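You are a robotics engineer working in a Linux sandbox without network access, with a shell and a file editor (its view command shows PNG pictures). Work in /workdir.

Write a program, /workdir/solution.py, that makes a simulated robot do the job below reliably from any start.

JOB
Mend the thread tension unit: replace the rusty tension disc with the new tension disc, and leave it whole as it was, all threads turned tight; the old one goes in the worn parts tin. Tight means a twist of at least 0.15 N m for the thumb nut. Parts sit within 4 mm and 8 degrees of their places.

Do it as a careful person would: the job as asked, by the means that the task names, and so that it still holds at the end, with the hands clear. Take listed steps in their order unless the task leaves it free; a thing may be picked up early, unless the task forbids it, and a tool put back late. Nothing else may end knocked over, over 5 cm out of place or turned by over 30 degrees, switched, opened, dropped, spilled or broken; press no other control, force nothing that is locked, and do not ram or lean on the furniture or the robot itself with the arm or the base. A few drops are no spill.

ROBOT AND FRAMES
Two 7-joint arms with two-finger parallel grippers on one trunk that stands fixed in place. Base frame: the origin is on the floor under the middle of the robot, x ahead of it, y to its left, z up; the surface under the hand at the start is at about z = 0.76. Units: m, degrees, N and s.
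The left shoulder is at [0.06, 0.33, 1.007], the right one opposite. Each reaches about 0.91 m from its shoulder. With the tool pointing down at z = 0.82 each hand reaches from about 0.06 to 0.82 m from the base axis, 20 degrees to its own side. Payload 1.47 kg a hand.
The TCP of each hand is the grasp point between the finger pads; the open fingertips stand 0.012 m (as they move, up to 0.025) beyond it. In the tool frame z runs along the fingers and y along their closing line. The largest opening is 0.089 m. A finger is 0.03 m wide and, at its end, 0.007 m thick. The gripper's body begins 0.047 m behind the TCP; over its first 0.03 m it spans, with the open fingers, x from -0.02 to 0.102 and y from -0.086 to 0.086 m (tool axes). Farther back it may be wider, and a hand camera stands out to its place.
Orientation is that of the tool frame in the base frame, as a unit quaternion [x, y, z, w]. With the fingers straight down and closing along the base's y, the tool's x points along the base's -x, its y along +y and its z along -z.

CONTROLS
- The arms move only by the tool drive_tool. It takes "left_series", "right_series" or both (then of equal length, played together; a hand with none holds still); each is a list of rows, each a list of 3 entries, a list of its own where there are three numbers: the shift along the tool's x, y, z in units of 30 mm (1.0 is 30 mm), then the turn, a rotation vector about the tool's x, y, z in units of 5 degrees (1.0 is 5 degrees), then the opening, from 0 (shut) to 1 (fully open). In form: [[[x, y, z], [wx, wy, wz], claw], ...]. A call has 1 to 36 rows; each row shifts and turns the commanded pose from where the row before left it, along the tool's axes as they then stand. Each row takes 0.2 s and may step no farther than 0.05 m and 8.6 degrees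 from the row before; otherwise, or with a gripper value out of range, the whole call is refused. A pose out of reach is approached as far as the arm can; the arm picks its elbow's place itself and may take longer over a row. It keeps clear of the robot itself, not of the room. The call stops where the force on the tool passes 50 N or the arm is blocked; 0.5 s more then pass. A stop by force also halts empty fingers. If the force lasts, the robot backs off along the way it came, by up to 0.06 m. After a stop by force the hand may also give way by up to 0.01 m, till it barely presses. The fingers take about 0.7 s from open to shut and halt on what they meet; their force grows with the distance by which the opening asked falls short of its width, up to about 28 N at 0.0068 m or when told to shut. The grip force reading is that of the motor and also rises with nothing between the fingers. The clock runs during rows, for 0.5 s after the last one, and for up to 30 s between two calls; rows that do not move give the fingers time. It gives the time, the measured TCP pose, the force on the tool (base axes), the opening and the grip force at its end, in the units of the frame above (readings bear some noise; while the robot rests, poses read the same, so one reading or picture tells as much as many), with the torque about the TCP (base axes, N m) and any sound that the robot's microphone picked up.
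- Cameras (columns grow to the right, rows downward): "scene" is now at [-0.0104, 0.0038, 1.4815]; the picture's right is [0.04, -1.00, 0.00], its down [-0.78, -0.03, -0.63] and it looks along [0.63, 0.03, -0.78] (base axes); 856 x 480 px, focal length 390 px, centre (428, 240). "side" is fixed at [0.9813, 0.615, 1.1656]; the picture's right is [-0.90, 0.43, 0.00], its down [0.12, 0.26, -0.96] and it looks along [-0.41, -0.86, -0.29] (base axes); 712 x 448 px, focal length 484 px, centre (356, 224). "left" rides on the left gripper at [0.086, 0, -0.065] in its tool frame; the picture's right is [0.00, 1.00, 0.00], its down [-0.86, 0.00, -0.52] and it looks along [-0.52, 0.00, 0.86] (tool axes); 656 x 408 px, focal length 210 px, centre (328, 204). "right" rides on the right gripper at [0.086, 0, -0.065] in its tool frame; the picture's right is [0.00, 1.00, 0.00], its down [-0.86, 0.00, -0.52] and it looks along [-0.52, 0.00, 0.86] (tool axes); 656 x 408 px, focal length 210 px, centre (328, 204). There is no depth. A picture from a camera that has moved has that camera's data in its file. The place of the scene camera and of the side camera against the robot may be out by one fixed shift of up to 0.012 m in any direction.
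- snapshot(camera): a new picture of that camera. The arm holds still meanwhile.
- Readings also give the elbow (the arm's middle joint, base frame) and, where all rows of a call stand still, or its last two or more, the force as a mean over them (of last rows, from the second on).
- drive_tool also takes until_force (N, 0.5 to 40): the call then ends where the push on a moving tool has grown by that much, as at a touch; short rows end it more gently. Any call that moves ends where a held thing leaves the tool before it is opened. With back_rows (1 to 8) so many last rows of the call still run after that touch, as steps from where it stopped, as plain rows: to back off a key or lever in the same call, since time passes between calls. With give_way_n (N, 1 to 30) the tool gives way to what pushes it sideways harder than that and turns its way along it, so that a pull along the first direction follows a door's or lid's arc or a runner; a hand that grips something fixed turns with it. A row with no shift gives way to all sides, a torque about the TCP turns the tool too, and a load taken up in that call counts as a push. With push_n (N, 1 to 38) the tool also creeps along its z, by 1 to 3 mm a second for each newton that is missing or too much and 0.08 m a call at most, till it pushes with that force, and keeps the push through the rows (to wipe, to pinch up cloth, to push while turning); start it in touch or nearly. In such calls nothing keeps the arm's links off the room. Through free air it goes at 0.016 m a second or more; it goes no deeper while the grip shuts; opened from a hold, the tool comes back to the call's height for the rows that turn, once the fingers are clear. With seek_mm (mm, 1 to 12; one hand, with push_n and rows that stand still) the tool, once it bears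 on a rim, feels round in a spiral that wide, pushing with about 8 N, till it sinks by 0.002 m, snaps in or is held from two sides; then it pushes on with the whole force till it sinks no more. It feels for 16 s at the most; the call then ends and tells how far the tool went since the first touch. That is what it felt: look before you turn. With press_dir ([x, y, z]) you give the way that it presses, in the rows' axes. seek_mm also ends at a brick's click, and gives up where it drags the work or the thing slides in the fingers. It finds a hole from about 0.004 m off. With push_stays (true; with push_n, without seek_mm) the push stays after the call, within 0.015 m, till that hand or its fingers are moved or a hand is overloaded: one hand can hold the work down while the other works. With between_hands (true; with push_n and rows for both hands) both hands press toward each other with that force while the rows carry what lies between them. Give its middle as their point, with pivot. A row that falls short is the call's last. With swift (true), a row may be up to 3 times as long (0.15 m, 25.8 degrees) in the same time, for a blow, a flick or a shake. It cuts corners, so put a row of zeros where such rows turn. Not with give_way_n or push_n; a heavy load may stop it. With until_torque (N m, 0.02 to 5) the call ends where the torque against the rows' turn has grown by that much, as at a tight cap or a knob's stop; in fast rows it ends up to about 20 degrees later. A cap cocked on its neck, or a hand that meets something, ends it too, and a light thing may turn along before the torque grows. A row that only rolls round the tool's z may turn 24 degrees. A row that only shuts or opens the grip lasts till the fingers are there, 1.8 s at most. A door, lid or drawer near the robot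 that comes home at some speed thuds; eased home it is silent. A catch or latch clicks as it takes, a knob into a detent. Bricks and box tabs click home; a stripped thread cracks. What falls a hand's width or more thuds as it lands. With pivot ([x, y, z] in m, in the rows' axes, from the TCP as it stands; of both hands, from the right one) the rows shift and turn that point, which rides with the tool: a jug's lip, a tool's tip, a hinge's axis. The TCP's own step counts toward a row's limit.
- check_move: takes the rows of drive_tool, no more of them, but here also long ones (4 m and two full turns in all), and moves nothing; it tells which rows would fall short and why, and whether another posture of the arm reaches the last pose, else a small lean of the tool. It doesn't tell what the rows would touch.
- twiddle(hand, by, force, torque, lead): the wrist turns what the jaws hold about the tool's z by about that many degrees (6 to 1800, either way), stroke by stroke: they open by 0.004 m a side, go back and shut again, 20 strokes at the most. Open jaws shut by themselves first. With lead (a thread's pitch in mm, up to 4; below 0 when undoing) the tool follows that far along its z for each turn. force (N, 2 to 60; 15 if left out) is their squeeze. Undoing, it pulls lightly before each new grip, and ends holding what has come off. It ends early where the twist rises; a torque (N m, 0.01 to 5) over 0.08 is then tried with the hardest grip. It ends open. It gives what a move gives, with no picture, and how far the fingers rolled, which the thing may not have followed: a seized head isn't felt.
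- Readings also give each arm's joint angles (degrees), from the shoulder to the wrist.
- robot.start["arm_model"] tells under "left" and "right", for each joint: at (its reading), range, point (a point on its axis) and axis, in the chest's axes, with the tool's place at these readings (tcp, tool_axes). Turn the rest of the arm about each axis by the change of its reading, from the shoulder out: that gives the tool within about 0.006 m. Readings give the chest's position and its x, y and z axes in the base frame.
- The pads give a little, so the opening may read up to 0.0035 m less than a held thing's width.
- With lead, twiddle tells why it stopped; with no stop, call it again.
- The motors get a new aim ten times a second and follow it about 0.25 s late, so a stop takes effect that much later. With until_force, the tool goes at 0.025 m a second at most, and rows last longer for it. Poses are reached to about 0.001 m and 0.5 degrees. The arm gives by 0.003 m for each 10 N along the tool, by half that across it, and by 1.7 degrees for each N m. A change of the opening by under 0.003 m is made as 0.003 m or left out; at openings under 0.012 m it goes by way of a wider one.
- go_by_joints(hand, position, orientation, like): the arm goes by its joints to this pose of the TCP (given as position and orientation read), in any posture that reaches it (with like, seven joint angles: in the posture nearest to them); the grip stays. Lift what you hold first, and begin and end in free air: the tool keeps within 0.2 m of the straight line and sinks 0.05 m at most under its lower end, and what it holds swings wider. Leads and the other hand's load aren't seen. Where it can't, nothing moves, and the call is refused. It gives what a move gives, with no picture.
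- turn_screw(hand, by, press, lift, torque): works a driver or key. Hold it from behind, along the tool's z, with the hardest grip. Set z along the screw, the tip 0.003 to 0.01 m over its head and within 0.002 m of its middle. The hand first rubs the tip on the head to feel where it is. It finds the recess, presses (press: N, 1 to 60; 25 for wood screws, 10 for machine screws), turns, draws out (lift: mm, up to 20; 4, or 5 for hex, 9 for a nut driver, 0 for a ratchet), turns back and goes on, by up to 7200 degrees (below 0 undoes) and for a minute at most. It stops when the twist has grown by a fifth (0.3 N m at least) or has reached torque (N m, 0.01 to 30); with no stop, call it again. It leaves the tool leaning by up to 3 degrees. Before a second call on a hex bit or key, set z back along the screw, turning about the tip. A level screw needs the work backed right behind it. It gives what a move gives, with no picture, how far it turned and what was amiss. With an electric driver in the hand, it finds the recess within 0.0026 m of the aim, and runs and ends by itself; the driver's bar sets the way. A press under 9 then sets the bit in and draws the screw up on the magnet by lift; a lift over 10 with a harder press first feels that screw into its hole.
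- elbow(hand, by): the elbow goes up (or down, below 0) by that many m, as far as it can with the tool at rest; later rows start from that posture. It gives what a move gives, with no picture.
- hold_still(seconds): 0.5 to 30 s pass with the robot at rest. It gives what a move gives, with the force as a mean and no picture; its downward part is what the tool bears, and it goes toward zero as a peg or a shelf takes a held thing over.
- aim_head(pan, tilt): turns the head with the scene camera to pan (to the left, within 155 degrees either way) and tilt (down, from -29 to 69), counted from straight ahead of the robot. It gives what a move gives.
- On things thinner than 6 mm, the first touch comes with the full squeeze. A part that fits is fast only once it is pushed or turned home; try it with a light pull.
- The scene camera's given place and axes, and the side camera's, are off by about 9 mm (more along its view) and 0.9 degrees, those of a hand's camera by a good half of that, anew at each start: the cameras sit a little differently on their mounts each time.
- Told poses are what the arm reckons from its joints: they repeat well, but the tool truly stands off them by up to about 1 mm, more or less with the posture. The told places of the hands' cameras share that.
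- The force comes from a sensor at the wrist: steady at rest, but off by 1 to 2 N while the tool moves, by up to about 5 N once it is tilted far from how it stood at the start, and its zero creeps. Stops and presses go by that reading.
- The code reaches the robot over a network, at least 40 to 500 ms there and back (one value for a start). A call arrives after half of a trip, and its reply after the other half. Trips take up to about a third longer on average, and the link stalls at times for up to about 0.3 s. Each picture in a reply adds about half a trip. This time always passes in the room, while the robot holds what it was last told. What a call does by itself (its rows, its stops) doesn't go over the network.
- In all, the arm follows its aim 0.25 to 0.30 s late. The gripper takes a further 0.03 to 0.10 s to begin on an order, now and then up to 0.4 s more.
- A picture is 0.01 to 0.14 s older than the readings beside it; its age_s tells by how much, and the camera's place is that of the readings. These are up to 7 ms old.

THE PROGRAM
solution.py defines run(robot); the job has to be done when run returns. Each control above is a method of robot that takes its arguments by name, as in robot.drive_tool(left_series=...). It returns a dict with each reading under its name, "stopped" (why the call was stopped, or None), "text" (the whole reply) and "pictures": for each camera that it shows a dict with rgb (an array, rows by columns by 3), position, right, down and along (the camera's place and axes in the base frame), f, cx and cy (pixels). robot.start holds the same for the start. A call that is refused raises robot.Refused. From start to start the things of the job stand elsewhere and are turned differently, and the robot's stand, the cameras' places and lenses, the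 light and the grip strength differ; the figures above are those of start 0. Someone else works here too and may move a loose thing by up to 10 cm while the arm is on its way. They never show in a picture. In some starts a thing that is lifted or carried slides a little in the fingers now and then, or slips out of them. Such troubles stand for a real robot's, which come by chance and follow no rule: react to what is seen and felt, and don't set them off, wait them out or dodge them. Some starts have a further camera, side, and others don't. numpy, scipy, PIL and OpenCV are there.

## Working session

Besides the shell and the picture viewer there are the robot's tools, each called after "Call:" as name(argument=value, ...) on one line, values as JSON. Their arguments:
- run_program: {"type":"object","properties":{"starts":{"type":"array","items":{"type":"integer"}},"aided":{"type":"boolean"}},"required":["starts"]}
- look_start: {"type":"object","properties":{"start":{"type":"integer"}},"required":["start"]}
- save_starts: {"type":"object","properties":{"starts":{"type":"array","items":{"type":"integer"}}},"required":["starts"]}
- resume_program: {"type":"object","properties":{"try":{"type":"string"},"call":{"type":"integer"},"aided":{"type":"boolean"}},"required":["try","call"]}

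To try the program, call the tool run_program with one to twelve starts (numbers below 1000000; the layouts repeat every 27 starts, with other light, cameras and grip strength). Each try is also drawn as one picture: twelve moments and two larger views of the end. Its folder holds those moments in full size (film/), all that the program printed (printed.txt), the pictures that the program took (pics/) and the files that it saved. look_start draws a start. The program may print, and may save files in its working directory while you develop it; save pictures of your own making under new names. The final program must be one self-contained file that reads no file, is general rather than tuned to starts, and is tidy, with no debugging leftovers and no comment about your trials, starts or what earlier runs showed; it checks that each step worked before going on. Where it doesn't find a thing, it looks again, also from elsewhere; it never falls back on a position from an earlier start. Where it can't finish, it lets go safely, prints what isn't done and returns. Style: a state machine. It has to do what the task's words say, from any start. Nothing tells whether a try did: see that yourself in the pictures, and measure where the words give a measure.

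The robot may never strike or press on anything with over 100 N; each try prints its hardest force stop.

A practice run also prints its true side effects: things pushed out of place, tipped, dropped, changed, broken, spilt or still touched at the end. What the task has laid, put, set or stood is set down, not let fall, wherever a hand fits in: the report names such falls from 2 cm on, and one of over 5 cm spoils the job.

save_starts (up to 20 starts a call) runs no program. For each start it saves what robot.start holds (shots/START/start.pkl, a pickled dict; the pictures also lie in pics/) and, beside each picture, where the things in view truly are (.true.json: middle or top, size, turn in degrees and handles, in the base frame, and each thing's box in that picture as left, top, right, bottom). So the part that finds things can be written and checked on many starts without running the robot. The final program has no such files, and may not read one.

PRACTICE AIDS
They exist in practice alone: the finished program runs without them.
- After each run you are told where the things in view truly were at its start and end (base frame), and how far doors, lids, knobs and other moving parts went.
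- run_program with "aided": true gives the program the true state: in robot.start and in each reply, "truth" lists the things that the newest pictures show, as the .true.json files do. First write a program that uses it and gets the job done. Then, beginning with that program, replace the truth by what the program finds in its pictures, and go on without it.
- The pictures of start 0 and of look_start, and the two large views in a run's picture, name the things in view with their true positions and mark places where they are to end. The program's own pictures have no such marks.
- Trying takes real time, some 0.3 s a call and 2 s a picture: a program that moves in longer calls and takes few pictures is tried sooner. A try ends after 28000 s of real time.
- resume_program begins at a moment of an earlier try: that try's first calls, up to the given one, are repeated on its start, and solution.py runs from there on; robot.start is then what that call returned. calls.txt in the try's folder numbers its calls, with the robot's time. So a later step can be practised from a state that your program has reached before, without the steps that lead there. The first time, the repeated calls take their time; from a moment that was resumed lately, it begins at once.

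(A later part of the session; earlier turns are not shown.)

Call:
run_program(starts=[0,1,2,3,4,5,6,7,8,9,11,14], aided=true)

```text
start 0: the program ran to its end; ended at 343 s after 230 calls; force stops 0; side effects: none; picture: runs/013_start0/film.png
truly, at the start (base frame, m): tension block middle [0.588, -0.108, 0.796], turned -106.0 degrees; new tension disc middle [0.687, -0.087, 0.764], turned -167.0 degrees; brass pressure disc middle [0.588, -0.108, 0.803], turned -106.0 degrees; tension spring middle [0.588, -0.108, 0.812], turned -106.0 degrees; thumb nut middle [0.588, -0.108, 0.83], turned -106.0 degrees; rusty tension disc middle [0.588, -0.108, 0.795], turned -106.0 degrees; worn parts tin top [0.524, 0.05, 0.764], turned -59.0 degrees; worn parts tin middle [0.524, 0.05, 0.771], turned -59.0 degrees; felt offcut middle [0.638, 0.09, 0.765], turned -20.0 degrees; scrap tray middle [0.65, 0.09, 0.775], turned -90.0 degrees; felt offcut middle [0.665, 0.124, 0.765], turned -90.0 degrees; felt offcut middle [0.662, 0.056, 0.765], turned 50.0 degrees; reverse button middle [0.85, 0.017, 0.978], slid to -0.0 (shut 0.0, open 0.003); start stop button middle [0.85, 0.017, 0.942], slid to -0.0 (shut 0.0, open 0.003); stitch length dial middle [0.844, -0.249, 0.978], turned to -20.0 degrees (shut -60.0, open 60.0); bobbin cover middle [0.823, 0.01, 0.829], slid to 0.0 (shut 0.0, open 0.034)
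truly, at the end (base frame, m): tension block middle [0.588, -0.108, 0.796], turned -106.0 degrees; new tension disc middle [0.588, -0.108, 0.795], turned -138.0 degrees; brass pressure disc middle [0.588, -0.108, 0.803], turned -111.0 degrees; tension spring middle [0.589, -0.109, 0.812], turned -115.0 degrees; thumb nut middle [0.588, -0.108, 0.83], turned -57.0 degrees; rusty tension disc middle [0.524, 0.05, 0.768], turned -71.0 degrees; worn parts tin top [0.524, 0.05, 0.764], turned -59.0 degrees; worn parts tin middle [0.524, 0.05, 0.771], turned -59.0 degrees; felt offcut middle [0.662, 0.056, 0.765], turned 50.0 degrees; felt offcut middle [0.638, 0.09, 0.765], turned -20.0 degrees; scrap tray middle [0.65, 0.09, 0.775], turned -90.0 degrees; bobbin cover middle [0.823, 0.01, 0.829], slid to 0.0 (shut 0.0, open 0.034); power switch middle [0.805, -0.239, 0.796], slid to 0.0 (shut 0.0, open 0.022); felt offcut middle [0.665, 0.124, 0.765], turned -90.0 degrees; accessory drawer middle [0.842, -0.11, 0.788], slid to 0.0 (shut 0.0, open 0.065); presser foot lever middle [0.87, -0.038, 0.909], turned to -0.0 degrees (shut 0.0, open 55.0)
truly, parts that move: reverse button slides from 0 (shut) to 3 (open) mm: -0 at the start, -0 to -0 on the way, -0 at the end; start stop button slides from 0 (shut) to 3 (open) mm: -0 at the start, -0 to -0 on the way, -0 at the end; stitch length dial turns from -60 (shut) to 60 (open) degrees: -20 at the start, -20 to -20 on the way, -20 at the end; bobbin cover slides from 0 (shut) to 34 (open) mm: 0 at the start, 0 to 0 on the way, 0 at the end; stitch pattern dial turns from -60 (shut) to 60 (open) degrees: -60 at the start, -60 to -60 on the way, -60 at the end; power switch slides from 0 (shut) to 22 (open) mm: 0 at the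 start, 0 to 0 on the way, 0 at the end; speed slider slides from 0 (shut) to 40 (open) mm: 0 at the start, 0 to 0 on the way, 0 at the end; accessory drawer slides from 0 (shut) to 65 (open) mm: 0 at the start, 0 to 0 on the way, 0 at the end

start 1: the program ran to its end; ended at 342 s after 231 calls; force stops 0; side effects: none; picture: runs/013_start1/film.png
truly, at the start (base frame, m): tension block middle [0.644, -0.074, 0.796], turned -134.0 degrees; new tension disc middle [0.538, -0.223, 0.764], turned -114.0 degrees; brass pressure disc middle [0.644, -0.074, 0.803], turned -134.0 degrees; tension spring middle [0.644, -0.074, 0.812], turned -134.0 degrees; thumb nut middle [0.644, -0.074, 0.83], turned -134.0 degrees; rusty tension disc middle [0.644, -0.074, 0.795], turned -134.0 degrees; worn parts tin top [0.506, 0.06, 0.764], turned -77.0 degrees; worn parts tin middle [0.506, 0.06, 0.771], turned -77.0 degrees; felt offcut middle [0.638, 0.09, 0.765], turned -20.0 degrees; scrap tray middle [0.65, 0.09, 0.775], turned -90.0 degrees; felt offcut middle [0.662, 0.056, 0.765], turned 50.0 degrees; felt offcut middle [0.665, 0.124, 0.765], turned -90.0 degrees
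truly, at the end (base frame, m): tension block middle [0.641, -0.077, 0.796], turned -135.0 degrees; new tension disc middle [0.641, -0.077, 0.795], turned -82.0 degrees; brass pressure disc middle [0.641, -0.076, 0.803], turned -125.0 degrees; tension spring middle [0.641, -0.077, 0.812], turned -135.0 degrees; thumb nut middle [0.641, -0.077, 0.83], turned -109.0 degrees; rusty tension disc middle [0.507, 0.058, 0.768], turned -137.0 degrees; worn parts tin top [0.506, 0.06, 0.764], turned -77.0 degrees; felt offcut middle [0.662, 0.056, 0.765], turned 50.0 degrees; scrap tray middle [0.65, 0.09, 0.775], turned -90.0 degrees; felt offcut middle [0.638, 0.09, 0.765], turned -20.0 degrees; bobbin cover middle [0.823, 0.01, 0.829], slid to 0.0 (shut 0.0, open 0.034); speed slider middle [0.845, -0.1, 0.983], slid to 0.0 (shut 0.0, open 0.04); worn parts tin middle [0.506, 0.06, 0.771], turned -77.0 degrees; accessory drawer middle [0.842, -0.11, 0.788], slid to 0.0 (shut 0.0, open 0.065); presser foot lever middle [0.87, -0.037, 0.909], turned to -0.0 degrees (shut 0.0, open 55.0); start stop button middle [0.85, 0.017, 0.942], slid to -0.0 (shut 0.0, open 0.003)
truly, parts that move: speed slider slides from 0 (shut) to 40 (open) mm: 0 at the start, 0 to 0 on the way, 0 at the end; reverse button slides from 0 (shut) to 3 (open) mm: -0 at the start, -0 to -0 on the way, -0 at the end; start stop button slides from 0 (shut) to 3 (open) mm: -0 at the start, -0 to -0 on the way, -0 at the end; presser foot lever turns from 0 (shut) to 55 (open) degrees: -0 at the start, -0 to -0 on the way, -0 at the end; stitch length dial turns from -60 (shut) to 60 (open) degrees: -20 at the start, -20 to -20 on the way, -20 at the end; bobbin cover slides from 0 (shut) to 34 (open)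 mm: 0 at the start, 0 to 0 on the way, 0 at the end; accessory drawer slides from 0 (shut) to 65 (open) mm: 0 at the start, 0 to 0 on the way, 0 at the end; power switch slides from 0 (shut) to 22 (open) mm: 0 at the start, 0 to 0 on the way, 0 at the end

start 2: the program ran to its end; ended at 391 s after 241 calls; force stops 0; side effects: none; picture: runs/013_start2/film.png
truly, at the start (base frame, m): tension block middle [0.713, -0.122, 0.796], turned -127.0 degrees; new tension disc middle [0.601, -0.213, 0.764], turned 129.0 degrees; brass pressure disc middle [0.713, -0.123, 0.803], turned -127.0 degrees; tension spring middle [0.713, -0.123, 0.812], turned -127.0 degrees; thumb nut middle [0.713, -0.122, 0.83], turned -127.0 degrees; rusty tension disc middle [0.713, -0.123, 0.795], turned -127.0 degrees; worn parts tin top [0.583, -0.013, 0.764], turned 67.0 degrees; worn parts tin middle [0.583, -0.013, 0.771], turned 67.0 degrees; stitch length dial middle [0.894, -0.199, 0.978], turned to -20.0 degrees (shut -60.0, open 60.0); felt patch middle [0.82, -0.365, 0.761], turned -85.0 degrees; stitch pattern dial middle [0.894, -0.199, 0.895], turned to -60.0 degrees (shut -60.0, open 60.0); felt offcut middle [0.688, 0.14, 0.765], turned -20.0 degrees; scrap tray middle [0.7, 0.14, 0.775], turned -90.0 degrees; felt offcut middle [0.712, 0.106, 0.765], turned 50.0 degrees; power switch middle [0.855, -0.189, 0.796], slid to 0.0 (shut 0.0, open 0.022); lint roller middle [0.869, -0.454, 0.785], turned 1.0 degrees
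truly, at the end (base frame, m): tension block middle [0.711, -0.126, 0.796], turned -127.0 degrees; new tension disc middle [0.712, -0.125, 0.795], turned -157.0 degrees; brass pressure disc middle [0.712, -0.126, 0.803], turned -127.0 degrees; tension spring middle [0.712, -0.125, 0.812], turned -126.0 degrees; thumb nut middle [0.711, -0.126, 0.83], turned -105.0 degrees; rusty tension disc middle [0.584, -0.011, 0.768], turned -133.0 degrees; worn parts tin top [0.583, -0.013, 0.764], turned 67.0 degrees; power switch middle [0.855, -0.189, 0.796], slid to 0.0 (shut 0.0, open 0.022); stitch pattern dial middle [0.894, -0.199, 0.895], turned to -60.0 degrees (shut -60.0, open 60.0); stitch length dial middle [0.894, -0.199, 0.978], turned to -20.0 degrees (shut -60.0, open 60.0); speed slider middle [0.895, -0.05, 0.983], slid to 0.0 (shut 0.0, open 0.04); worn parts tin middle [0.583, -0.013, 0.771], turned 67.0 degrees; accessory drawer middle [0.892, -0.06, 0.788], slid to 0.0 (shut 0.0, open 0.065); sewing machine middle [0.95, -0.07, 0.927], turned -90.0 degrees; presser foot lever middle [0.92, 0.013, 0.909], turned to -0.0 degrees (shut 0.0, open 55.0); bobbin cover middle [0.873, 0.06, 0.829], slid to 0.0 (shut 0.0, open 0.034)
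truly, parts that move: stitch length dial turns from -60 (shut) to 60 (open) degrees: -20 at the start, -20 to -20 on the way, -20 at the end; stitch pattern dial turns from -60 (shut) to 60 (open) degrees: -60 at the start, -60 to -60 on the way, -60 at the end; power switch slides from 0 (shut) to 22 (open) mm: 0 at the start, 0 to 0 on the way, 0 at the end; handwheel turns from 0 (shut) to 360 (open) degrees: -0 at the start, -0 to -0 on the way, -0 at the end; bobbin winder shaft turns from 0 (shut) to 360 (open) degrees: 0 at the start, 0 to 0 on the way, 0 at the end; bobbin winder lever slides from 0 (shut) to 20 (open) mm: -0 at the start, -0 to -0 on the way, -0 at the end; speed slider slides from 0 (shut) to 40 (open) mm: 0 at the start, 0 to 0 on the way, 0 at the end; presser foot lever turns from 0 (shut) to 55 (open) degrees: -0 at the start, -0 to -0 on the way, -0 at the end

start 3: the program ran to its end; ended at 412 s after 236 calls; force stops 0; side effects: none; picture: runs/013_start3/film.png
truly, at the start (base frame, m): tension block middle [0.627, 0.043, 0.796], turned -92.0 degrees; new tension disc middle [0.715, -0.219, 0.764], turned 14.0 degrees; brass pressure disc middle [0.627, 0.043, 0.803], turned -92.0 degrees; tension spring middle [0.627, 0.043, 0.812], turned -92.0 degrees; thumb nut middle [0.627, 0.043, 0.83], turned -92.0 degrees; rusty tension disc middle [0.627, 0.043, 0.795], turned -92.0 degrees; worn parts tin top [0.792, -0.068, 0.764], turned 39.0 degrees; felt offcut middle [0.738, 0.09, 0.765], turned -20.0 degrees; scrap tray middle [0.75, 0.09, 0.775], turned -90.0 degrees; felt offcut middle [0.765, 0.124, 0.765], turned -90.0 degrees; worn parts tin middle [0.792, -0.068, 0.771], turned 39.0 degrees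; felt offcut middle [0.762, 0.056, 0.765], turned 50.0 degrees
truly, at the end (base frame, m): tension block middle [0.626, 0.043, 0.796], turned -94.0 degrees; new tension disc middle [0.626, 0.044, 0.795], turned 101.0 degrees; brass pressure disc middle [0.626, 0.043, 0.803], turned -91.0 degrees; tension spring middle [0.627, 0.044, 0.812], turned -94.0 degrees; thumb nut middle [0.626, 0.043, 0.83], turned -47.0 degrees; rusty tension disc middle [0.793, -0.068, 0.768], turned 151.0 degrees; worn parts tin top [0.794, -0.07, 0.764], turned 39.0 degrees; felt offcut middle [0.738, 0.09, 0.765], turned -20.0 degrees; scrap tray middle [0.75, 0.09, 0.775], turned -90.0 degrees; felt offcut middle [0.762, 0.056, 0.765], turned 50.0 degrees; felt offcut middle [0.765, 0.124, 0.765], turned -90.0 degrees; worn parts tin middle [0.794, -0.07, 0.771], turned 39.0 degrees; bobbin cover middle [0.923, 0.01, 0.829], slid to 0.0 (shut 0.0, open 0.034); start stop button middle [0.95, 0.017, 0.942], slid to -0.0 (shut 0.0, open 0.003); reverse button middle [0.95, 0.017, 0.978], slid to -0.0 (shut 0.0, open 0.003); speed slider middle [0.945, -0.1, 0.983], slid to 0.0 (shut 0.0, open 0.04)
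truly, parts that move: reverse button slides from 0 (shut) to 3 (open) mm: -0 at the start, -0 to -0 on the way, -0 at the end; start stop button slides from 0 (shut) to 3 (open) mm: -0 at the start, -0 to -0 on the way, -0 at the end; bobbin cover slides from 0 (shut) to 34 (open) mm: 0 at the start, 0 to 0 on the way, 0 at the end; speed slider slides from 0 (shut) to 40 (open) mm: 0 at the start, 0 to 0 on the way, 0 at the end; presser foot lever turns from 0 (shut) to 55 (open) degrees: -0 at the start, -0 to -0 on the way, -0 at the end; accessory drawer slides from 0 (shut) to 65 (open) mm: 0 at the start, 0 to 0 on the way, 0 at the end; power switch slides from 0 (shut) to 22 (open) mm: 0 at the start, 0 to 0 on the way, 0 at the end; stitch pattern dial turns from -60 (shut) to 60 (open) degrees: -60 at the start, -60 to -60 on the way, -60 at the end

start 4: the program ran to its end; ended at 354 s after 234 calls; force stops 0; side effects: none; picture: runs/013_start4/film.png
truly, at the start (base frame, m): tension block middle [0.71, 0.08, 0.796], turned -96.0 degrees; new tension disc middle [0.593, 0.071, 0.764], turned -24.0 degrees; brass pressure disc middle [0.71, 0.08, 0.803], turned -96.0 degrees; tension spring middle [0.71, 0.08, 0.812], turned -96.0 degrees; thumb nut middle [0.71, 0.08, 0.83], turned -96.0 degrees; rusty tension disc middle [0.71, 0.08, 0.795], turned -96.0 degrees; worn parts tin top [0.552, 0.184, 0.764], turned -96.0 degrees; worn parts tin middle [0.552, 0.184, 0.771], turned -96.0 degrees; felt offcut middle [0.688, 0.24, 0.765], turned -20.0 degrees; scrap tray middle [0.7, 0.24, 0.775], turned -90.0 degrees; felt offcut middle [0.715, 0.274, 0.765], turned -90.0 degrees; felt offcut middle [0.712, 0.206, 0.765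], turned 50.0 degrees
truly, at the end (base frame, m): tension block middle [0.71, 0.08, 0.796], turned -97.0 degrees; new tension disc middle [0.71, 0.08, 0.795], turned -21.0 degrees; brass pressure disc middle [0.71, 0.08, 0.803], turned -97.0 degrees; tension spring middle [0.71, 0.08, 0.812], turned -96.0 degrees; thumb nut middle [0.71, 0.08, 0.83], turned -157.0 degrees; rusty tension disc middle [0.553, 0.185, 0.768], turned -89.0 degrees; worn parts tin top [0.552, 0.184, 0.764], turned -96.0 degrees; felt offcut middle [0.712, 0.206, 0.765], turned 50.0 degrees; bobbin cover middle [0.873, 0.16, 0.829], slid to 0.0 (shut 0.0, open 0.034); scrap tray middle [0.7, 0.24, 0.775], turned -90.0 degrees; felt offcut middle [0.688, 0.24, 0.765], turned -20.0 degrees; start stop button middle [0.9, 0.167, 0.942], slid to -0.0 (shut 0.0, open 0.003); accessory drawer middle [0.892, 0.04, 0.788], slid to 0.0 (shut 0.0, open 0.065); worn parts tin middle [0.552, 0.184, 0.771], turned -96.0 degrees; felt offcut middle [0.715, 0.274, 0.765], turned -90.0 degrees; power switch middle [0.855, -0.089, 0.796], slid to 0.0 (shut 0.0, open 0.022)
truly, parts that move: speed slider slides from 0 (shut) to 40 (open) mm: 0 at the start, 0 to 0 on the way, 0 at the end; reverse button slides from 0 (shut) to 3 (open) mm: -0 at the start, -0 to -0 on the way, -0 at the end; start stop button slides from 0 (shut) to 3 (open) mm: -0 at the start, -0 to -0 on the way, -0 at the end; bobbin cover slides from 0 (shut) to 34 (open) mm: 0 at the start, 0 to 0 on the way, 0 at the end; presser foot lever turns from 0 (shut) to 55 (open) degrees: -0 at the start, -0 to -0 on the way, -0 at the end; accessory drawer slides from 0 (shut) to 65 (open) mm: 0 at the start, 0 to 0 on the way, 0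 at the end; power switch slides from 0 (shut) to 22 (open) mm: 0 at the start, 0 to 0 on the way, 0 at the end; stitch pattern dial turns from -60 (shut) to 60 (open) degrees: -60 at the start, -60 to -60 on the way, -60 at the end

start 5: the program ran to its end; ended at 145 s after 97 calls; force stops 0; side effects: none; picture: runs/013_start5/film.png
truly, at the start (base frame, m): tension block middle [0.659, -0.157, 0.796], turned -93.0 degrees; new tension disc middle [0.506, -0.048, 0.764], turned -29.0 degrees; brass pressure disc middle [0.659, -0.157, 0.803], turned -93.0 degrees; tension spring middle [0.659, -0.157, 0.812], turned -93.0 degrees; thumb nut middle [0.659, -0.157, 0.83], turned -93.0 degrees; rusty tension disc middle [0.659, -0.157, 0.795], turned -93.0 degrees; worn parts tin top [0.514, 0.085, 0.764], turned -73.0 degrees; stitch length dial middle [0.844, -0.249, 0.978], turned to -20.0 degrees (shut -60.0, open 60.0); stitch pattern dial middle [0.844, -0.249, 0.895], turned to -60.0 degrees (shut -60.0, open 60.0); bobbin winder shaft middle [0.895, -0.26, 1.039], turned to 0.0 degrees (shut 0.0, open 360.0); worn parts tin middle [0.514, 0.085, 0.771], turned -73.0 degrees; handwheel middle [0.905, -0.319, 0.975], turned to -0.0 degrees (shut 0.0, open 360.0); bobbin winder lever middle [0.887, -0.208, 1.043], slid to -0.0 (shut 0.0, open 0.02); power switch middle [0.805, -0.239, 0.796], slid to 0.0 (shut 0.0, open 0.022); felt patch middle [0.77, -0.415, 0.761], turned -85.0 degrees; speed slider middle [0.845, -0.1, 0.983], slid to 0.0 (shut 0.0, open 0.04)
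truly, at the end (base frame, m): tension block middle [0.659, -0.157, 0.796], turned -94.0 degrees; new tension disc middle [0.506, -0.048, 0.764], turned -29.0 degrees; brass pressure disc middle [0.659, -0.157, 0.803], turned -89.0 degrees; tension spring middle [0.613, -0.269, 0.77], turned -88.0 degrees; thumb nut middle [0.691, -0.266, 0.767], turned -46.0 degrees; rusty tension disc middle [0.659, -0.157, 0.795], turned -94.0 degrees; worn parts tin top [0.514, 0.085, 0.764], turned -73.0 degrees; speed slider middle [0.845, -0.1, 0.983], slid to 0.0 (shut 0.0, open 0.04); stitch length dial middle [0.844, -0.249, 0.978], turned to -20.0 degrees (shut -60.0, open 60.0); stitch pattern dial middle [0.844, -0.249, 0.895], turned to -60.0 degrees (shut -60.0, open 60.0); power switch middle [0.805, -0.239, 0.796], slid to 0.0 (shut 0.0, open 0.022); felt offcut middle [0.662, 0.056, 0.765], turned 50.0 degrees; worn parts tin middle [0.514, 0.085, 0.771], turned -73.0 degrees; accessory drawer middle [0.842, -0.11, 0.788], slid to 0.0 (shut 0.0, open 0.065); felt offcut middle [0.638, 0.09, 0.765], turned -20.0 degrees; presser foot lever middle [0.87, -0.037, 0.909], turned to -0.0 degrees (shut 0.0, open 55.0)
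truly, parts that move: stitch length dial turns from -60 (shut) to 60 (open) degrees: -20 at the start, -20 to -20 on the way, -20 at the end; stitch pattern dial turns from -60 (shut) to 60 (open) degrees: -60 at the start, -60 to -60 on the way, -60 at the end; bobbin winder shaft turns from 0 (shut) to 360 (open) degrees: 0 at the start, 0 to 0 on the way, 0 at the end; handwheel turns from 0 (shut) to 360 (open) degrees: -0 at the start, -0 to -0 on the way, -0 at the end; bobbin winder lever slides from 0 (shut) to 20 (open) mm: -0 at the start, -0 to -0 on the way, -0 at the end; power switch slides from 0 (shut) to 22 (open) mm: 0 at the start, 0 to 0 on the way, 0 at the end; speed slider slides from 0 (shut) to 40 (open) mm: 0 at the start, 0 to 0 on the way, 0 at the end; presser foot lever turns from 0 (shut) to 55 (open) degrees: -0 at the start, -0 to -0 on the way, -0 at the end
LOST cup

start 6: the program ran to its end; ended at 337 s after 228 calls; force stops 0; side effects: none; picture: runs/013_start6/film.png
truly, at the start (base frame, m): tension block middle [0.703, -0.281, 0.796], turned -43.0 degrees; new tension disc middle [0.723, -0.102, 0.764], turned -34.0 degrees; brass pressure disc middle [0.703, -0.281, 0.803], turned -43.0 degrees; tension spring middle [0.703, -0.281, 0.812], turned -43.0 degrees; thumb nut middle [0.703, -0.281, 0.83], turned -43.0 degrees; rusty tension disc middle [0.703, -0.281, 0.795], turned -43.0 degrees; worn parts tin top [0.567, 0.031, 0.764], turned -61.0 degrees; worn parts tin middle [0.567, 0.031, 0.771], turned -61.0 degrees; felt offcut middle [0.688, 0.09, 0.765], turned -20.0 degrees; scrap tray middle [0.7, 0.09, 0.775], turned -90.0 degrees; felt offcut middle [0.712, 0.056, 0.765], turned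 50.0 degrees; felt offcut middle [0.715, 0.124, 0.765], turned -90.0 degrees; felt patch middle [0.82, -0.415, 0.761], turned -85.0 degrees
truly, at the end (base frame, m): tension block middle [0.702, -0.281, 0.796], turned -44.0 degrees; new tension disc middle [0.702, -0.281, 0.795], turned -82.0 degrees; brass pressure disc middle [0.702, -0.28, 0.803], turned -44.0 degrees; tension spring middle [0.702, -0.28, 0.812], turned -44.0 degrees; thumb nut middle [0.702, -0.281, 0.83], turned -24.0 degrees; rusty tension disc middle [0.567, 0.031, 0.768], turned 56.0 degrees; worn parts tin top [0.567, 0.031, 0.764], turned -61.0 degrees; power switch middle [0.855, -0.239, 0.796], slid to 0.0 (shut 0.0, open 0.022); stitch pattern dial middle [0.894, -0.249, 0.895], turned to -60.0 degrees (shut -60.0, open 60.0); stitch length dial middle [0.894, -0.249, 0.978], turned to -20.0 degrees (shut -60.0, open 60.0); felt patch middle [0.82, -0.415, 0.761], turned -85.0 degrees; handwheel middle [0.955, -0.319, 0.975], turned to -0.0 degrees (shut 0.0, open 360.0); speed slider middle [0.895, -0.1, 0.983], slid to 0.0 (shut 0.0, open 0.04); accessory drawer middle [0.892, -0.11, 0.788], slid to 0.0 (shut 0.0, open 0.065); bobbin winder shaft middle [0.945, -0.26, 1.039], turned to 0.0 degrees (shut 0.0, open 360.0); bobbin winder lever middle [0.937, -0.208, 1.043], slid to -0.0 (shut 0.0, open 0.02)
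truly, parts that move: stitch length dial turns from -60 (shut) to 60 (open) degrees: -20 at the start, -20 to -20 on the way, -20 at the end; stitch pattern dial turns from -60 (shut) to 60 (open) degrees: -60 at the start, -60 to -60 on the way, -60 at the end; power switch slides from 0 (shut) to 22 (open) mm: 0 at the start, 0 to 0 on the way, 0 at the end; bobbin winder shaft turns from 0 (shut) to 360 (open) degrees: 0 at the start, 0 to 0 on the way, 0 at the end; bobbin winder lever slides from 0 (shut) to 20 (open) mm: -0 at the start, -0 to -0 on the way, -0 at the end; handwheel turns from 0 (shut) to 360 (open) degrees: -0 at the start, -0 to -0 on the way, -0 at the end; speed slider slides from 0 (shut) to 40 (open) mm: 0 at the start, 0 to 0 on the way, 0 at the end; accessory drawer slides from 0 (shut) to 65 (open) mm: 0 at the start, 0 to 0 on the way, 0 at the end

start 7: the program ran to its end; ended at 108 s after 64 calls; force stops 0; side effects: none; picture: runs/013_start7/film.png
truly, at the start (base frame, m): tension block middle [0.542, -0.044, 0.796], turned -103.0 degrees; new tension disc middle [0.491, -0.158, 0.764], turned -112.0 degrees; brass pressure disc middle [0.542, -0.044, 0.803], turned -103.0 degrees; tension spring middle [0.542, -0.044, 0.812], turned -103.0 degrees; thumb nut middle [0.542, -0.044, 0.83], turned -103.0 degrees; rusty tension disc middle [0.542, -0.044, 0.795], turned -103.0 degrees; worn parts tin top [0.472, 0.122, 0.764], turned -102.0 degrees; worn parts tin middle [0.472, 0.122, 0.771], turned -102.0 degrees; stitch length dial middle [0.794, -0.199, 0.978], turned to -20.0 degrees (shut -60.0, open 60.0); felt offcut middle [0.588, 0.14, 0.765], turned -20.0 degrees; scrap tray middle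 [0.6, 0.14, 0.775], turned -90.0 degrees; felt offcut middle [0.615, 0.174, 0.765], turned -90.0 degrees; felt offcut middle [0.612, 0.106, 0.765], turned 50.0 degrees; stitch pattern dial middle [0.794, -0.199, 0.895], turned to -60.0 degrees (shut -60.0, open 60.0); speed slider middle [0.795, -0.05, 0.983], slid to 0.0 (shut 0.0, open 0.04); bobbin winder lever middle [0.837, -0.158, 1.043], slid to -0.0 (shut 0.0, open 0.02)
truly, at the end (base frame, m): tension block middle [0.542, -0.044, 0.796], turned -103.0 degrees; new tension disc middle [0.491, -0.158, 0.764], turned -112.0 degrees; brass pressure disc middle [0.542, -0.044, 0.803], turned -103.0 degrees; tension spring middle [0.542, -0.044, 0.812], turned -103.0 degrees; thumb nut middle [0.595, -0.159, 0.767], turned 75.0 degrees; rusty tension disc middle [0.542, -0.044, 0.795], turned -103.0 degrees; worn parts tin top [0.472, 0.122, 0.764], turned -102.0 degrees; stitch length dial middle [0.794, -0.199, 0.978], turned to -20.0 degrees (shut -60.0, open 60.0); stitch pattern dial middle [0.794, -0.199, 0.895], turned to -60.0 degrees (shut -60.0, open 60.0); power switch middle [0.755, -0.189, 0.796], slid to 0.0 (shut 0.0, open 0.022); speed slider middle [0.795, -0.05, 0.983], slid to 0.0 (shut 0.0, open 0.04); bobbin winder lever middle [0.837, -0.158, 1.043], slid to -0.0 (shut 0.0, open 0.02); accessory drawer middle [0.792, -0.06, 0.788], slid to 0.0 (shut 0.0, open 0.065); felt offcut middle [0.612, 0.106, 0.765], turned 50.0 degrees; worn parts tin middle [0.472, 0.122, 0.771], turned -102.0 degrees; bobbin winder shaft middle [0.845, -0.21, 1.039], turned to 0.0 degrees (shut 0.0, open 360.0)
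truly, parts that move: stitch length dial turns from -60 (shut) to 60 (open) degrees: -20 at the start, -20 to -20 on the way, -20 at the end; stitch pattern dial turns from -60 (shut) to 60 (open) degrees: -60 at the start, -60 to -60 on the way, -60 at the end; speed slider slides from 0 (shut) to 40 (open) mm: 0 at the start, 0 to 0 on the way, 0 at the end; bobbin winder lever slides from 0 (shut) to 20 (open) mm: -0 at the start, -0 to -0 on the way, -0 at the end; bobbin winder shaft turns from 0 (shut) to 360 (open) degrees: 0 at the start, 0 to 0 on the way, 0 at the end; power switch slides from 0 (shut) to 22 (open) mm: 0 at the start, 0 to 0 on the way, 0 at the end; reverse button slides from 0 (shut) to 3 (open) mm: -0 at the start, -0 to -0 on the way, -0 at the end; bobbin cover slides from 0 (shut) to 34 (open) mm: 0 at the start, 0 to 0 on the way, 0 at the end
LOST nut

start 8: the program ran to its end; ended at 385 s after 230 calls; force stops 0; side effects: none; picture: runs/013_start8/film.png
truly, at the start (base frame, m): tension block middle [0.582, -0.112, 0.796], turned -100.0 degrees; new tension disc middle [0.692, 0.076, 0.764], turned -31.0 degrees; brass pressure disc middle [0.582, -0.112, 0.803], turned -100.0 degrees; tension spring middle [0.582, -0.112, 0.812], turned -100.0 degrees; thumb nut middle [0.582, -0.112, 0.83], turned -100.0 degrees; rusty tension disc middle [0.582, -0.112, 0.795], turned -100.0 degrees; worn parts tin top [0.579, 0.215, 0.764], turned -91.0 degrees; worn parts tin middle [0.579, 0.215, 0.771], turned -91.0 degrees
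truly, at the end (base frame, m): tension block middle [0.579, -0.111, 0.796], turned -101.0 degrees; new tension disc middle [0.578, -0.111, 0.795], turned -113.0 degrees; brass pressure disc middle [0.578, -0.111, 0.803], turned -100.0 degrees; tension spring middle [0.579, -0.111, 0.812], turned -102.0 degrees; thumb nut middle [0.579, -0.111, 0.83], turned -154.0 degrees; rusty tension disc middle [0.579, 0.215, 0.768], turned -77.0 degrees; worn parts tin top [0.579, 0.215, 0.764], turned -91.0 degrees; power switch middle [0.855, -0.139, 0.796], slid to 0.0 (shut 0.0, open 0.022); stitch pattern dial middle [0.894, -0.149, 0.895], turned to -60.0 degrees (shut -60.0, open 60.0); felt offcut middle [0.712, 0.156, 0.765], turned 50.0 degrees; stitch length dial middle [0.894, -0.149, 0.978], turned to -20.0 degrees (shut -60.0, open 60.0); speed slider middle [0.895, 0.0, 0.983], slid to 0.0 (shut 0.0, open 0.04); felt patch middle [0.82, -0.315, 0.761], turned -85.0 degrees; felt offcut middle [0.688, 0.19, 0.765], turned -20.0 degrees; accessory drawer middle [0.892, -0.01, 0.788], slid to 0.0 (shut 0.0, open 0.065); scrap tray middle [0.7, 0.19, 0.775], turned -90.0 degrees
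truly, parts that move: stitch length dial turns from -60 (shut) to 60 (open) degrees: -20 at the start, -20 to -20 on the way, -20 at the end; speed slider slides from 0 (shut) to 40 (open) mm: 0 at the start, 0 to 0 on the way, 0 at the end; power switch slides from 0 (shut) to 22 (open) mm: 0 at the start, 0 to 0 on the way, 0 at the end; stitch pattern dial turns from -60 (shut) to 60 (open) degrees: -60 at the start, -60 to -60 on the way, -60 at the end; accessory drawer slides from 0 (shut) to 65 (open) mm: 0 at the start, 0 to 0 on the way, 0 at the end; bobbin cover slides from 0 (shut) to 34 (open) mm: 0 at the start, 0 to 0 on the way, 0 at the end; presser foot lever turns from 0 (shut) to 55 (open) degrees: -0 at the start, -0 to -0 on the way, -0 at the end; start stop button slides from 0 (shut) to 3 (open) mm: -0 at the start, -0 to -0 on the way, -0 at the end

start 9: the program ran to its end; ended at 383 s after 238 calls; force stops 0; side effects: none; picture: runs/013_start9/film.png
truly, at the start (base frame, m): tension block middle [0.467, 0.091, 0.796], turned -135.0 degrees; new tension disc middle [0.589, 0.104, 0.764], turned -87.0 degrees; brass pressure disc middle [0.468, 0.091, 0.803], turned -135.0 degrees; tension spring middle [0.468, 0.091, 0.812], turned -135.0 degrees; thumb nut middle [0.467, 0.091, 0.83], turned -135.0 degrees; rusty tension disc middle [0.468, 0.091, 0.795], turned -135.0 degrees; worn parts tin top [0.467, 0.24, 0.764], turned -124.0 degrees; worn parts tin middle [0.467, 0.24, 0.771], turned -124.0 degrees; felt offcut middle [0.588, 0.24, 0.765], turned -20.0 degrees; scrap tray middle [0.6, 0.24, 0.775], turned -90.0 degrees; felt offcut middle [0.612, 0.206, 0.765], turned 50.0 degrees; felt offcut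 middle [0.615, 0.274, 0.765], turned -90.0 degrees; reverse button middle [0.8, 0.167, 0.978], slid to -0.0 (shut 0.0, open 0.003); start stop button middle [0.8, 0.167, 0.942], slid to -0.0 (shut 0.0, open 0.003); stitch length dial middle [0.794, -0.099, 0.978], turned to -20.0 degrees (shut -60.0, open 60.0); speed slider middle [0.795, 0.05, 0.983], slid to 0.0 (shut 0.0, open 0.04)
truly, at the end (base frame, m): tension block middle [0.467, 0.091, 0.796], turned -135.0 degrees; new tension disc middle [0.468, 0.091, 0.795], turned -46.0 degrees; brass pressure disc middle [0.468, 0.091, 0.803], turned -125.0 degrees; tension spring middle [0.468, 0.091, 0.812], turned -127.0 degrees; thumb nut middle [0.467, 0.091, 0.83], turned 65.0 degrees; rusty tension disc middle [0.468, 0.239, 0.768], turned 173.0 degrees; worn parts tin top [0.467, 0.24, 0.764], turned -124.0 degrees; worn parts tin middle [0.467, 0.24, 0.771], turned -124.0 degrees; felt offcut middle [0.612, 0.206, 0.765], turned 50.0 degrees; felt offcut middle [0.588, 0.24, 0.765], turned -20.0 degrees; scrap tray middle [0.6, 0.24, 0.775], turned -90.0 degrees; felt offcut middle [0.615, 0.274, 0.765], turned -90.0 degrees; bobbin cover middle [0.773, 0.16, 0.829], slid to 0.0 (shut 0.0, open 0.034); speed slider middle [0.795, 0.05, 0.983], slid to 0.0 (shut 0.0, open 0.04); start stop button middle [0.8, 0.167, 0.942], slid to -0.0 (shut 0.0, open 0.003); accessory drawer middle [0.792, 0.04, 0.788], slid to 0.0 (shut 0.0, open 0.065)
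truly, parts that move: reverse button slides from 0 (shut) to 3 (open) mm: -0 at the start, -0 to -0 on the way, -0 at the end; start stop button slides from 0 (shut) to 3 (open) mm: -0 at the start, -0 to -0 on the way, -0 at the end; stitch length dial turns from -60 (shut) to 60 (open) degrees: -20 at the start, -20 to -20 on the way, -20 at the end; speed slider slides from 0 (shut) to 40 (open) mm: 0 at the start, 0 to 0 on the way, 0 at the end; bobbin cover slides from 0 (shut) to 34 (open) mm: 0 at the start, 0 to 0 on the way, 0 at the end; accessory drawer slides from 0 (shut) to 65 (open) mm: 0 at the start, 0 to 0 on the way, 0 at the end; power switch slides from 0 (shut) to 22 (open) mm: 0 at the start, 0 to 0 on the way, 0 at the end; stitch pattern dial turns from -60 (shut) to 60 (open) degrees: -60 at the start, -60 to -60 on the way, -60 at the end

start 11: the program ran to its end; ended at 110 s after 70 calls; force stops 1, the hardest at 50 N; side effects: tu nut is still touched; picture: runs/013_start11/film.png
truly, at the start (base frame, m): tension block middle [0.727, -0.141, 0.796], turned -96.0 degrees; new tension disc middle [0.742, -0.301, 0.764], turned -13.0 degrees; brass pressure disc middle [0.727, -0.141, 0.803], turned -96.0 degrees; tension spring middle [0.727, -0.141, 0.812], turned -96.0 degrees; thumb nut middle [0.727, -0.141, 0.83], turned -96.0 degrees; rusty tension disc middle [0.727, -0.141, 0.795], turned -96.0 degrees; worn parts tin top [0.612, 0.04, 0.764], turned -69.0 degrees; worn parts tin middle [0.612, 0.04, 0.771], turned -69.0 degrees; felt offcut middle [0.738, 0.04, 0.765], turned -20.0 degrees; scrap tray middle [0.75, 0.04, 0.775], turned -90.0 degrees; felt offcut middle [0.765, 0.074, 0.765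], turned -90.0 degrees; felt offcut middle [0.762, 0.006, 0.765], turned 50.0 degrees
truly, at the end (base frame, m): tension block middle [0.569, -0.237, 0.921], turned -133.0 degrees; new tension disc middle [0.742, -0.301, 0.764], turned -13.0 degrees; brass pressure disc middle [0.569, -0.237, 0.928], turned -133.0 degrees; tension spring middle [0.569, -0.237, 0.937], turned -133.0 degrees; thumb nut middle [0.569, -0.237, 0.96], turned -5.0 degrees; rusty tension disc middle [0.569, -0.237, 0.92], turned -133.0 degrees; worn parts tin top [0.612, 0.04, 0.764], turned -69.0 degrees; worn parts tin middle [0.612, 0.04, 0.771], turned -69.0 degrees; felt offcut middle [0.762, 0.006, 0.765], turned 50.0 degrees; power switch middle [0.905, -0.289, 0.796], slid to 0.0 (shut 0.0, open 0.022); felt offcut middle [0.738, 0.04, 0.765], turned -20.0 degrees; stitch length dial middle [0.944, -0.299, 0.978], turned to -20.0 degrees (shut -60.0, open 60.0); scrap tray middle [0.75, 0.04, 0.775], turned -90.0 degrees; stitch pattern dial middle [0.944, -0.299, 0.895], turned to -60.0 degrees (shut -60.0, open 60.0); speed slider middle [0.945, -0.15, 0.983], slid to 0.0 (shut 0.0, open 0.04); felt offcut middle [0.765, 0.074, 0.765], turned -90.0 degrees
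truly, parts that move: speed slider slides from 0 (shut) to 40 (open) mm: 0 at the start, 0 to 0 on the way, 0 at the end; reverse button slides from 0 (shut) to 3 (open) mm: -0 at the start, -0 to -0 on the way, -0 at the end; start stop button slides from 0 (shut) to 3 (open) mm: -0 at the start, -0 to -0 on the way, -0 at the end; stitch length dial turns from -60 (shut) to 60 (open) degrees: -20 at the start, -20 to -20 on the way, -20 at the end; presser foot lever turns from 0 (shut) to 55 (open) degrees: -0 at the start, -0 to -0 on the way, -0 at the end; bobbin cover slides from 0 (shut) to 34 (open) mm: 0 at the start, 0 to 0 on the way, 0 at the end; accessory drawer slides from 0 (shut) to 65 (open) mm: 0 at the start, 0 to 0 on the way, 0 at the end; power switch slides from 0 (shut) to 22 (open) mm: 0 at the start, 0 to 0 on the way, 0 at the end
LOST spr

start 14: the program ran to its end; ended at 375 s after 246 calls; force stops 0; side effects: none; picture: runs/013_start14/film.png
truly, at the start (base frame, m): tension block middle [0.629, -0.171, 0.796], turned -137.0 degrees; new tension disc middle [0.754, -0.08, 0.764], turned 116.0 degrees; brass pressure disc middle [0.629, -0.171, 0.803], turned -137.0 degrees; tension spring middle [0.629, -0.171, 0.812], turned -137.0 degrees; thumb nut middle [0.629, -0.171, 0.83], turned -137.0 degrees; rusty tension disc middle [0.629, -0.171, 0.795], turned -137.0 degrees; worn parts tin top [0.559, -0.008, 0.764], turned -77.0 degrees; worn parts tin middle [0.559, -0.008, 0.771], turned -77.0 degrees
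truly, at the end (base frame, m): tension block middle [0.624, -0.174, 0.796], turned -143.0 degrees; new tension disc middle [0.624, -0.175, 0.795], turned 41.0 degrees; brass pressure disc middle [0.623, -0.175, 0.803], turned -141.0 degrees; tension spring middle [0.625, -0.176, 0.812], turned -141.0 degrees; thumb nut middle [0.624, -0.174, 0.83], turned -50.0 degrees; rusty tension disc middle [0.558, -0.009, 0.768], turned -46.0 degrees; worn parts tin top [0.559, -0.008, 0.764], turned -77.0 degrees; worn parts tin middle [0.559, -0.008, 0.771], turned -77.0 degrees; felt offcut middle [0.712, 0.056, 0.765], turned 50.0 degrees; accessory drawer middle [0.892, -0.11, 0.788], slid to 0.0 (shut 0.0, open 0.065); felt offcut middle [0.688, 0.09, 0.765], turned -20.0 degrees; scrap tray middle [0.7, 0.09, 0.775], turned -90.0 degrees; bobbin cover middle [0.873, 0.01, 0.829], slid to 0.0 (shut 0.0, open 0.034); presser foot lever middle [0.92, -0.037, 0.909], turned to -0.0 degrees (shut 0.0, open 55.0); sewing machine middle [0.95, -0.12, 0.927], turned -90.0 degrees; felt offcut middle [0.715, 0.124, 0.765], turned -90.0 degrees
truly, parts that move: stitch length dial turns from -60 (shut) to 60 (open) degrees: -20 at the start, -20 to -20 on the way, -20 at the end; stitch pattern dial turns from -60 (shut) to 60 (open) degrees: -60 at the start, -60 to -60 on the way, -60 at the end; power switch slides from 0 (shut) to 22 (open) mm: 0 at the start, 0 to 0 on the way, 0 at the end; bobbin winder lever slides from 0 (shut) to 20 (open) mm: -0 at the start, -0 to -0 on the way, -0 at the end; accessory drawer slides from 0 (shut) to 65 (open) mm: 0 at the start, 0 to 0 on the way, 0 at the end; bobbin cover slides from 0 (shut) to 34 (open) mm: 0 at the start, 0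 to 0 on the way, 0 at the end; presser foot lever turns from 0 (shut) to 55 (open) degrees: -0 at the start, -0 to -0 on the way, -0 at the end; handwheel turns from 0 (shut) to 360 (open) degrees: -0 at the start, -0 to -0 on the way, -0 at the end
```

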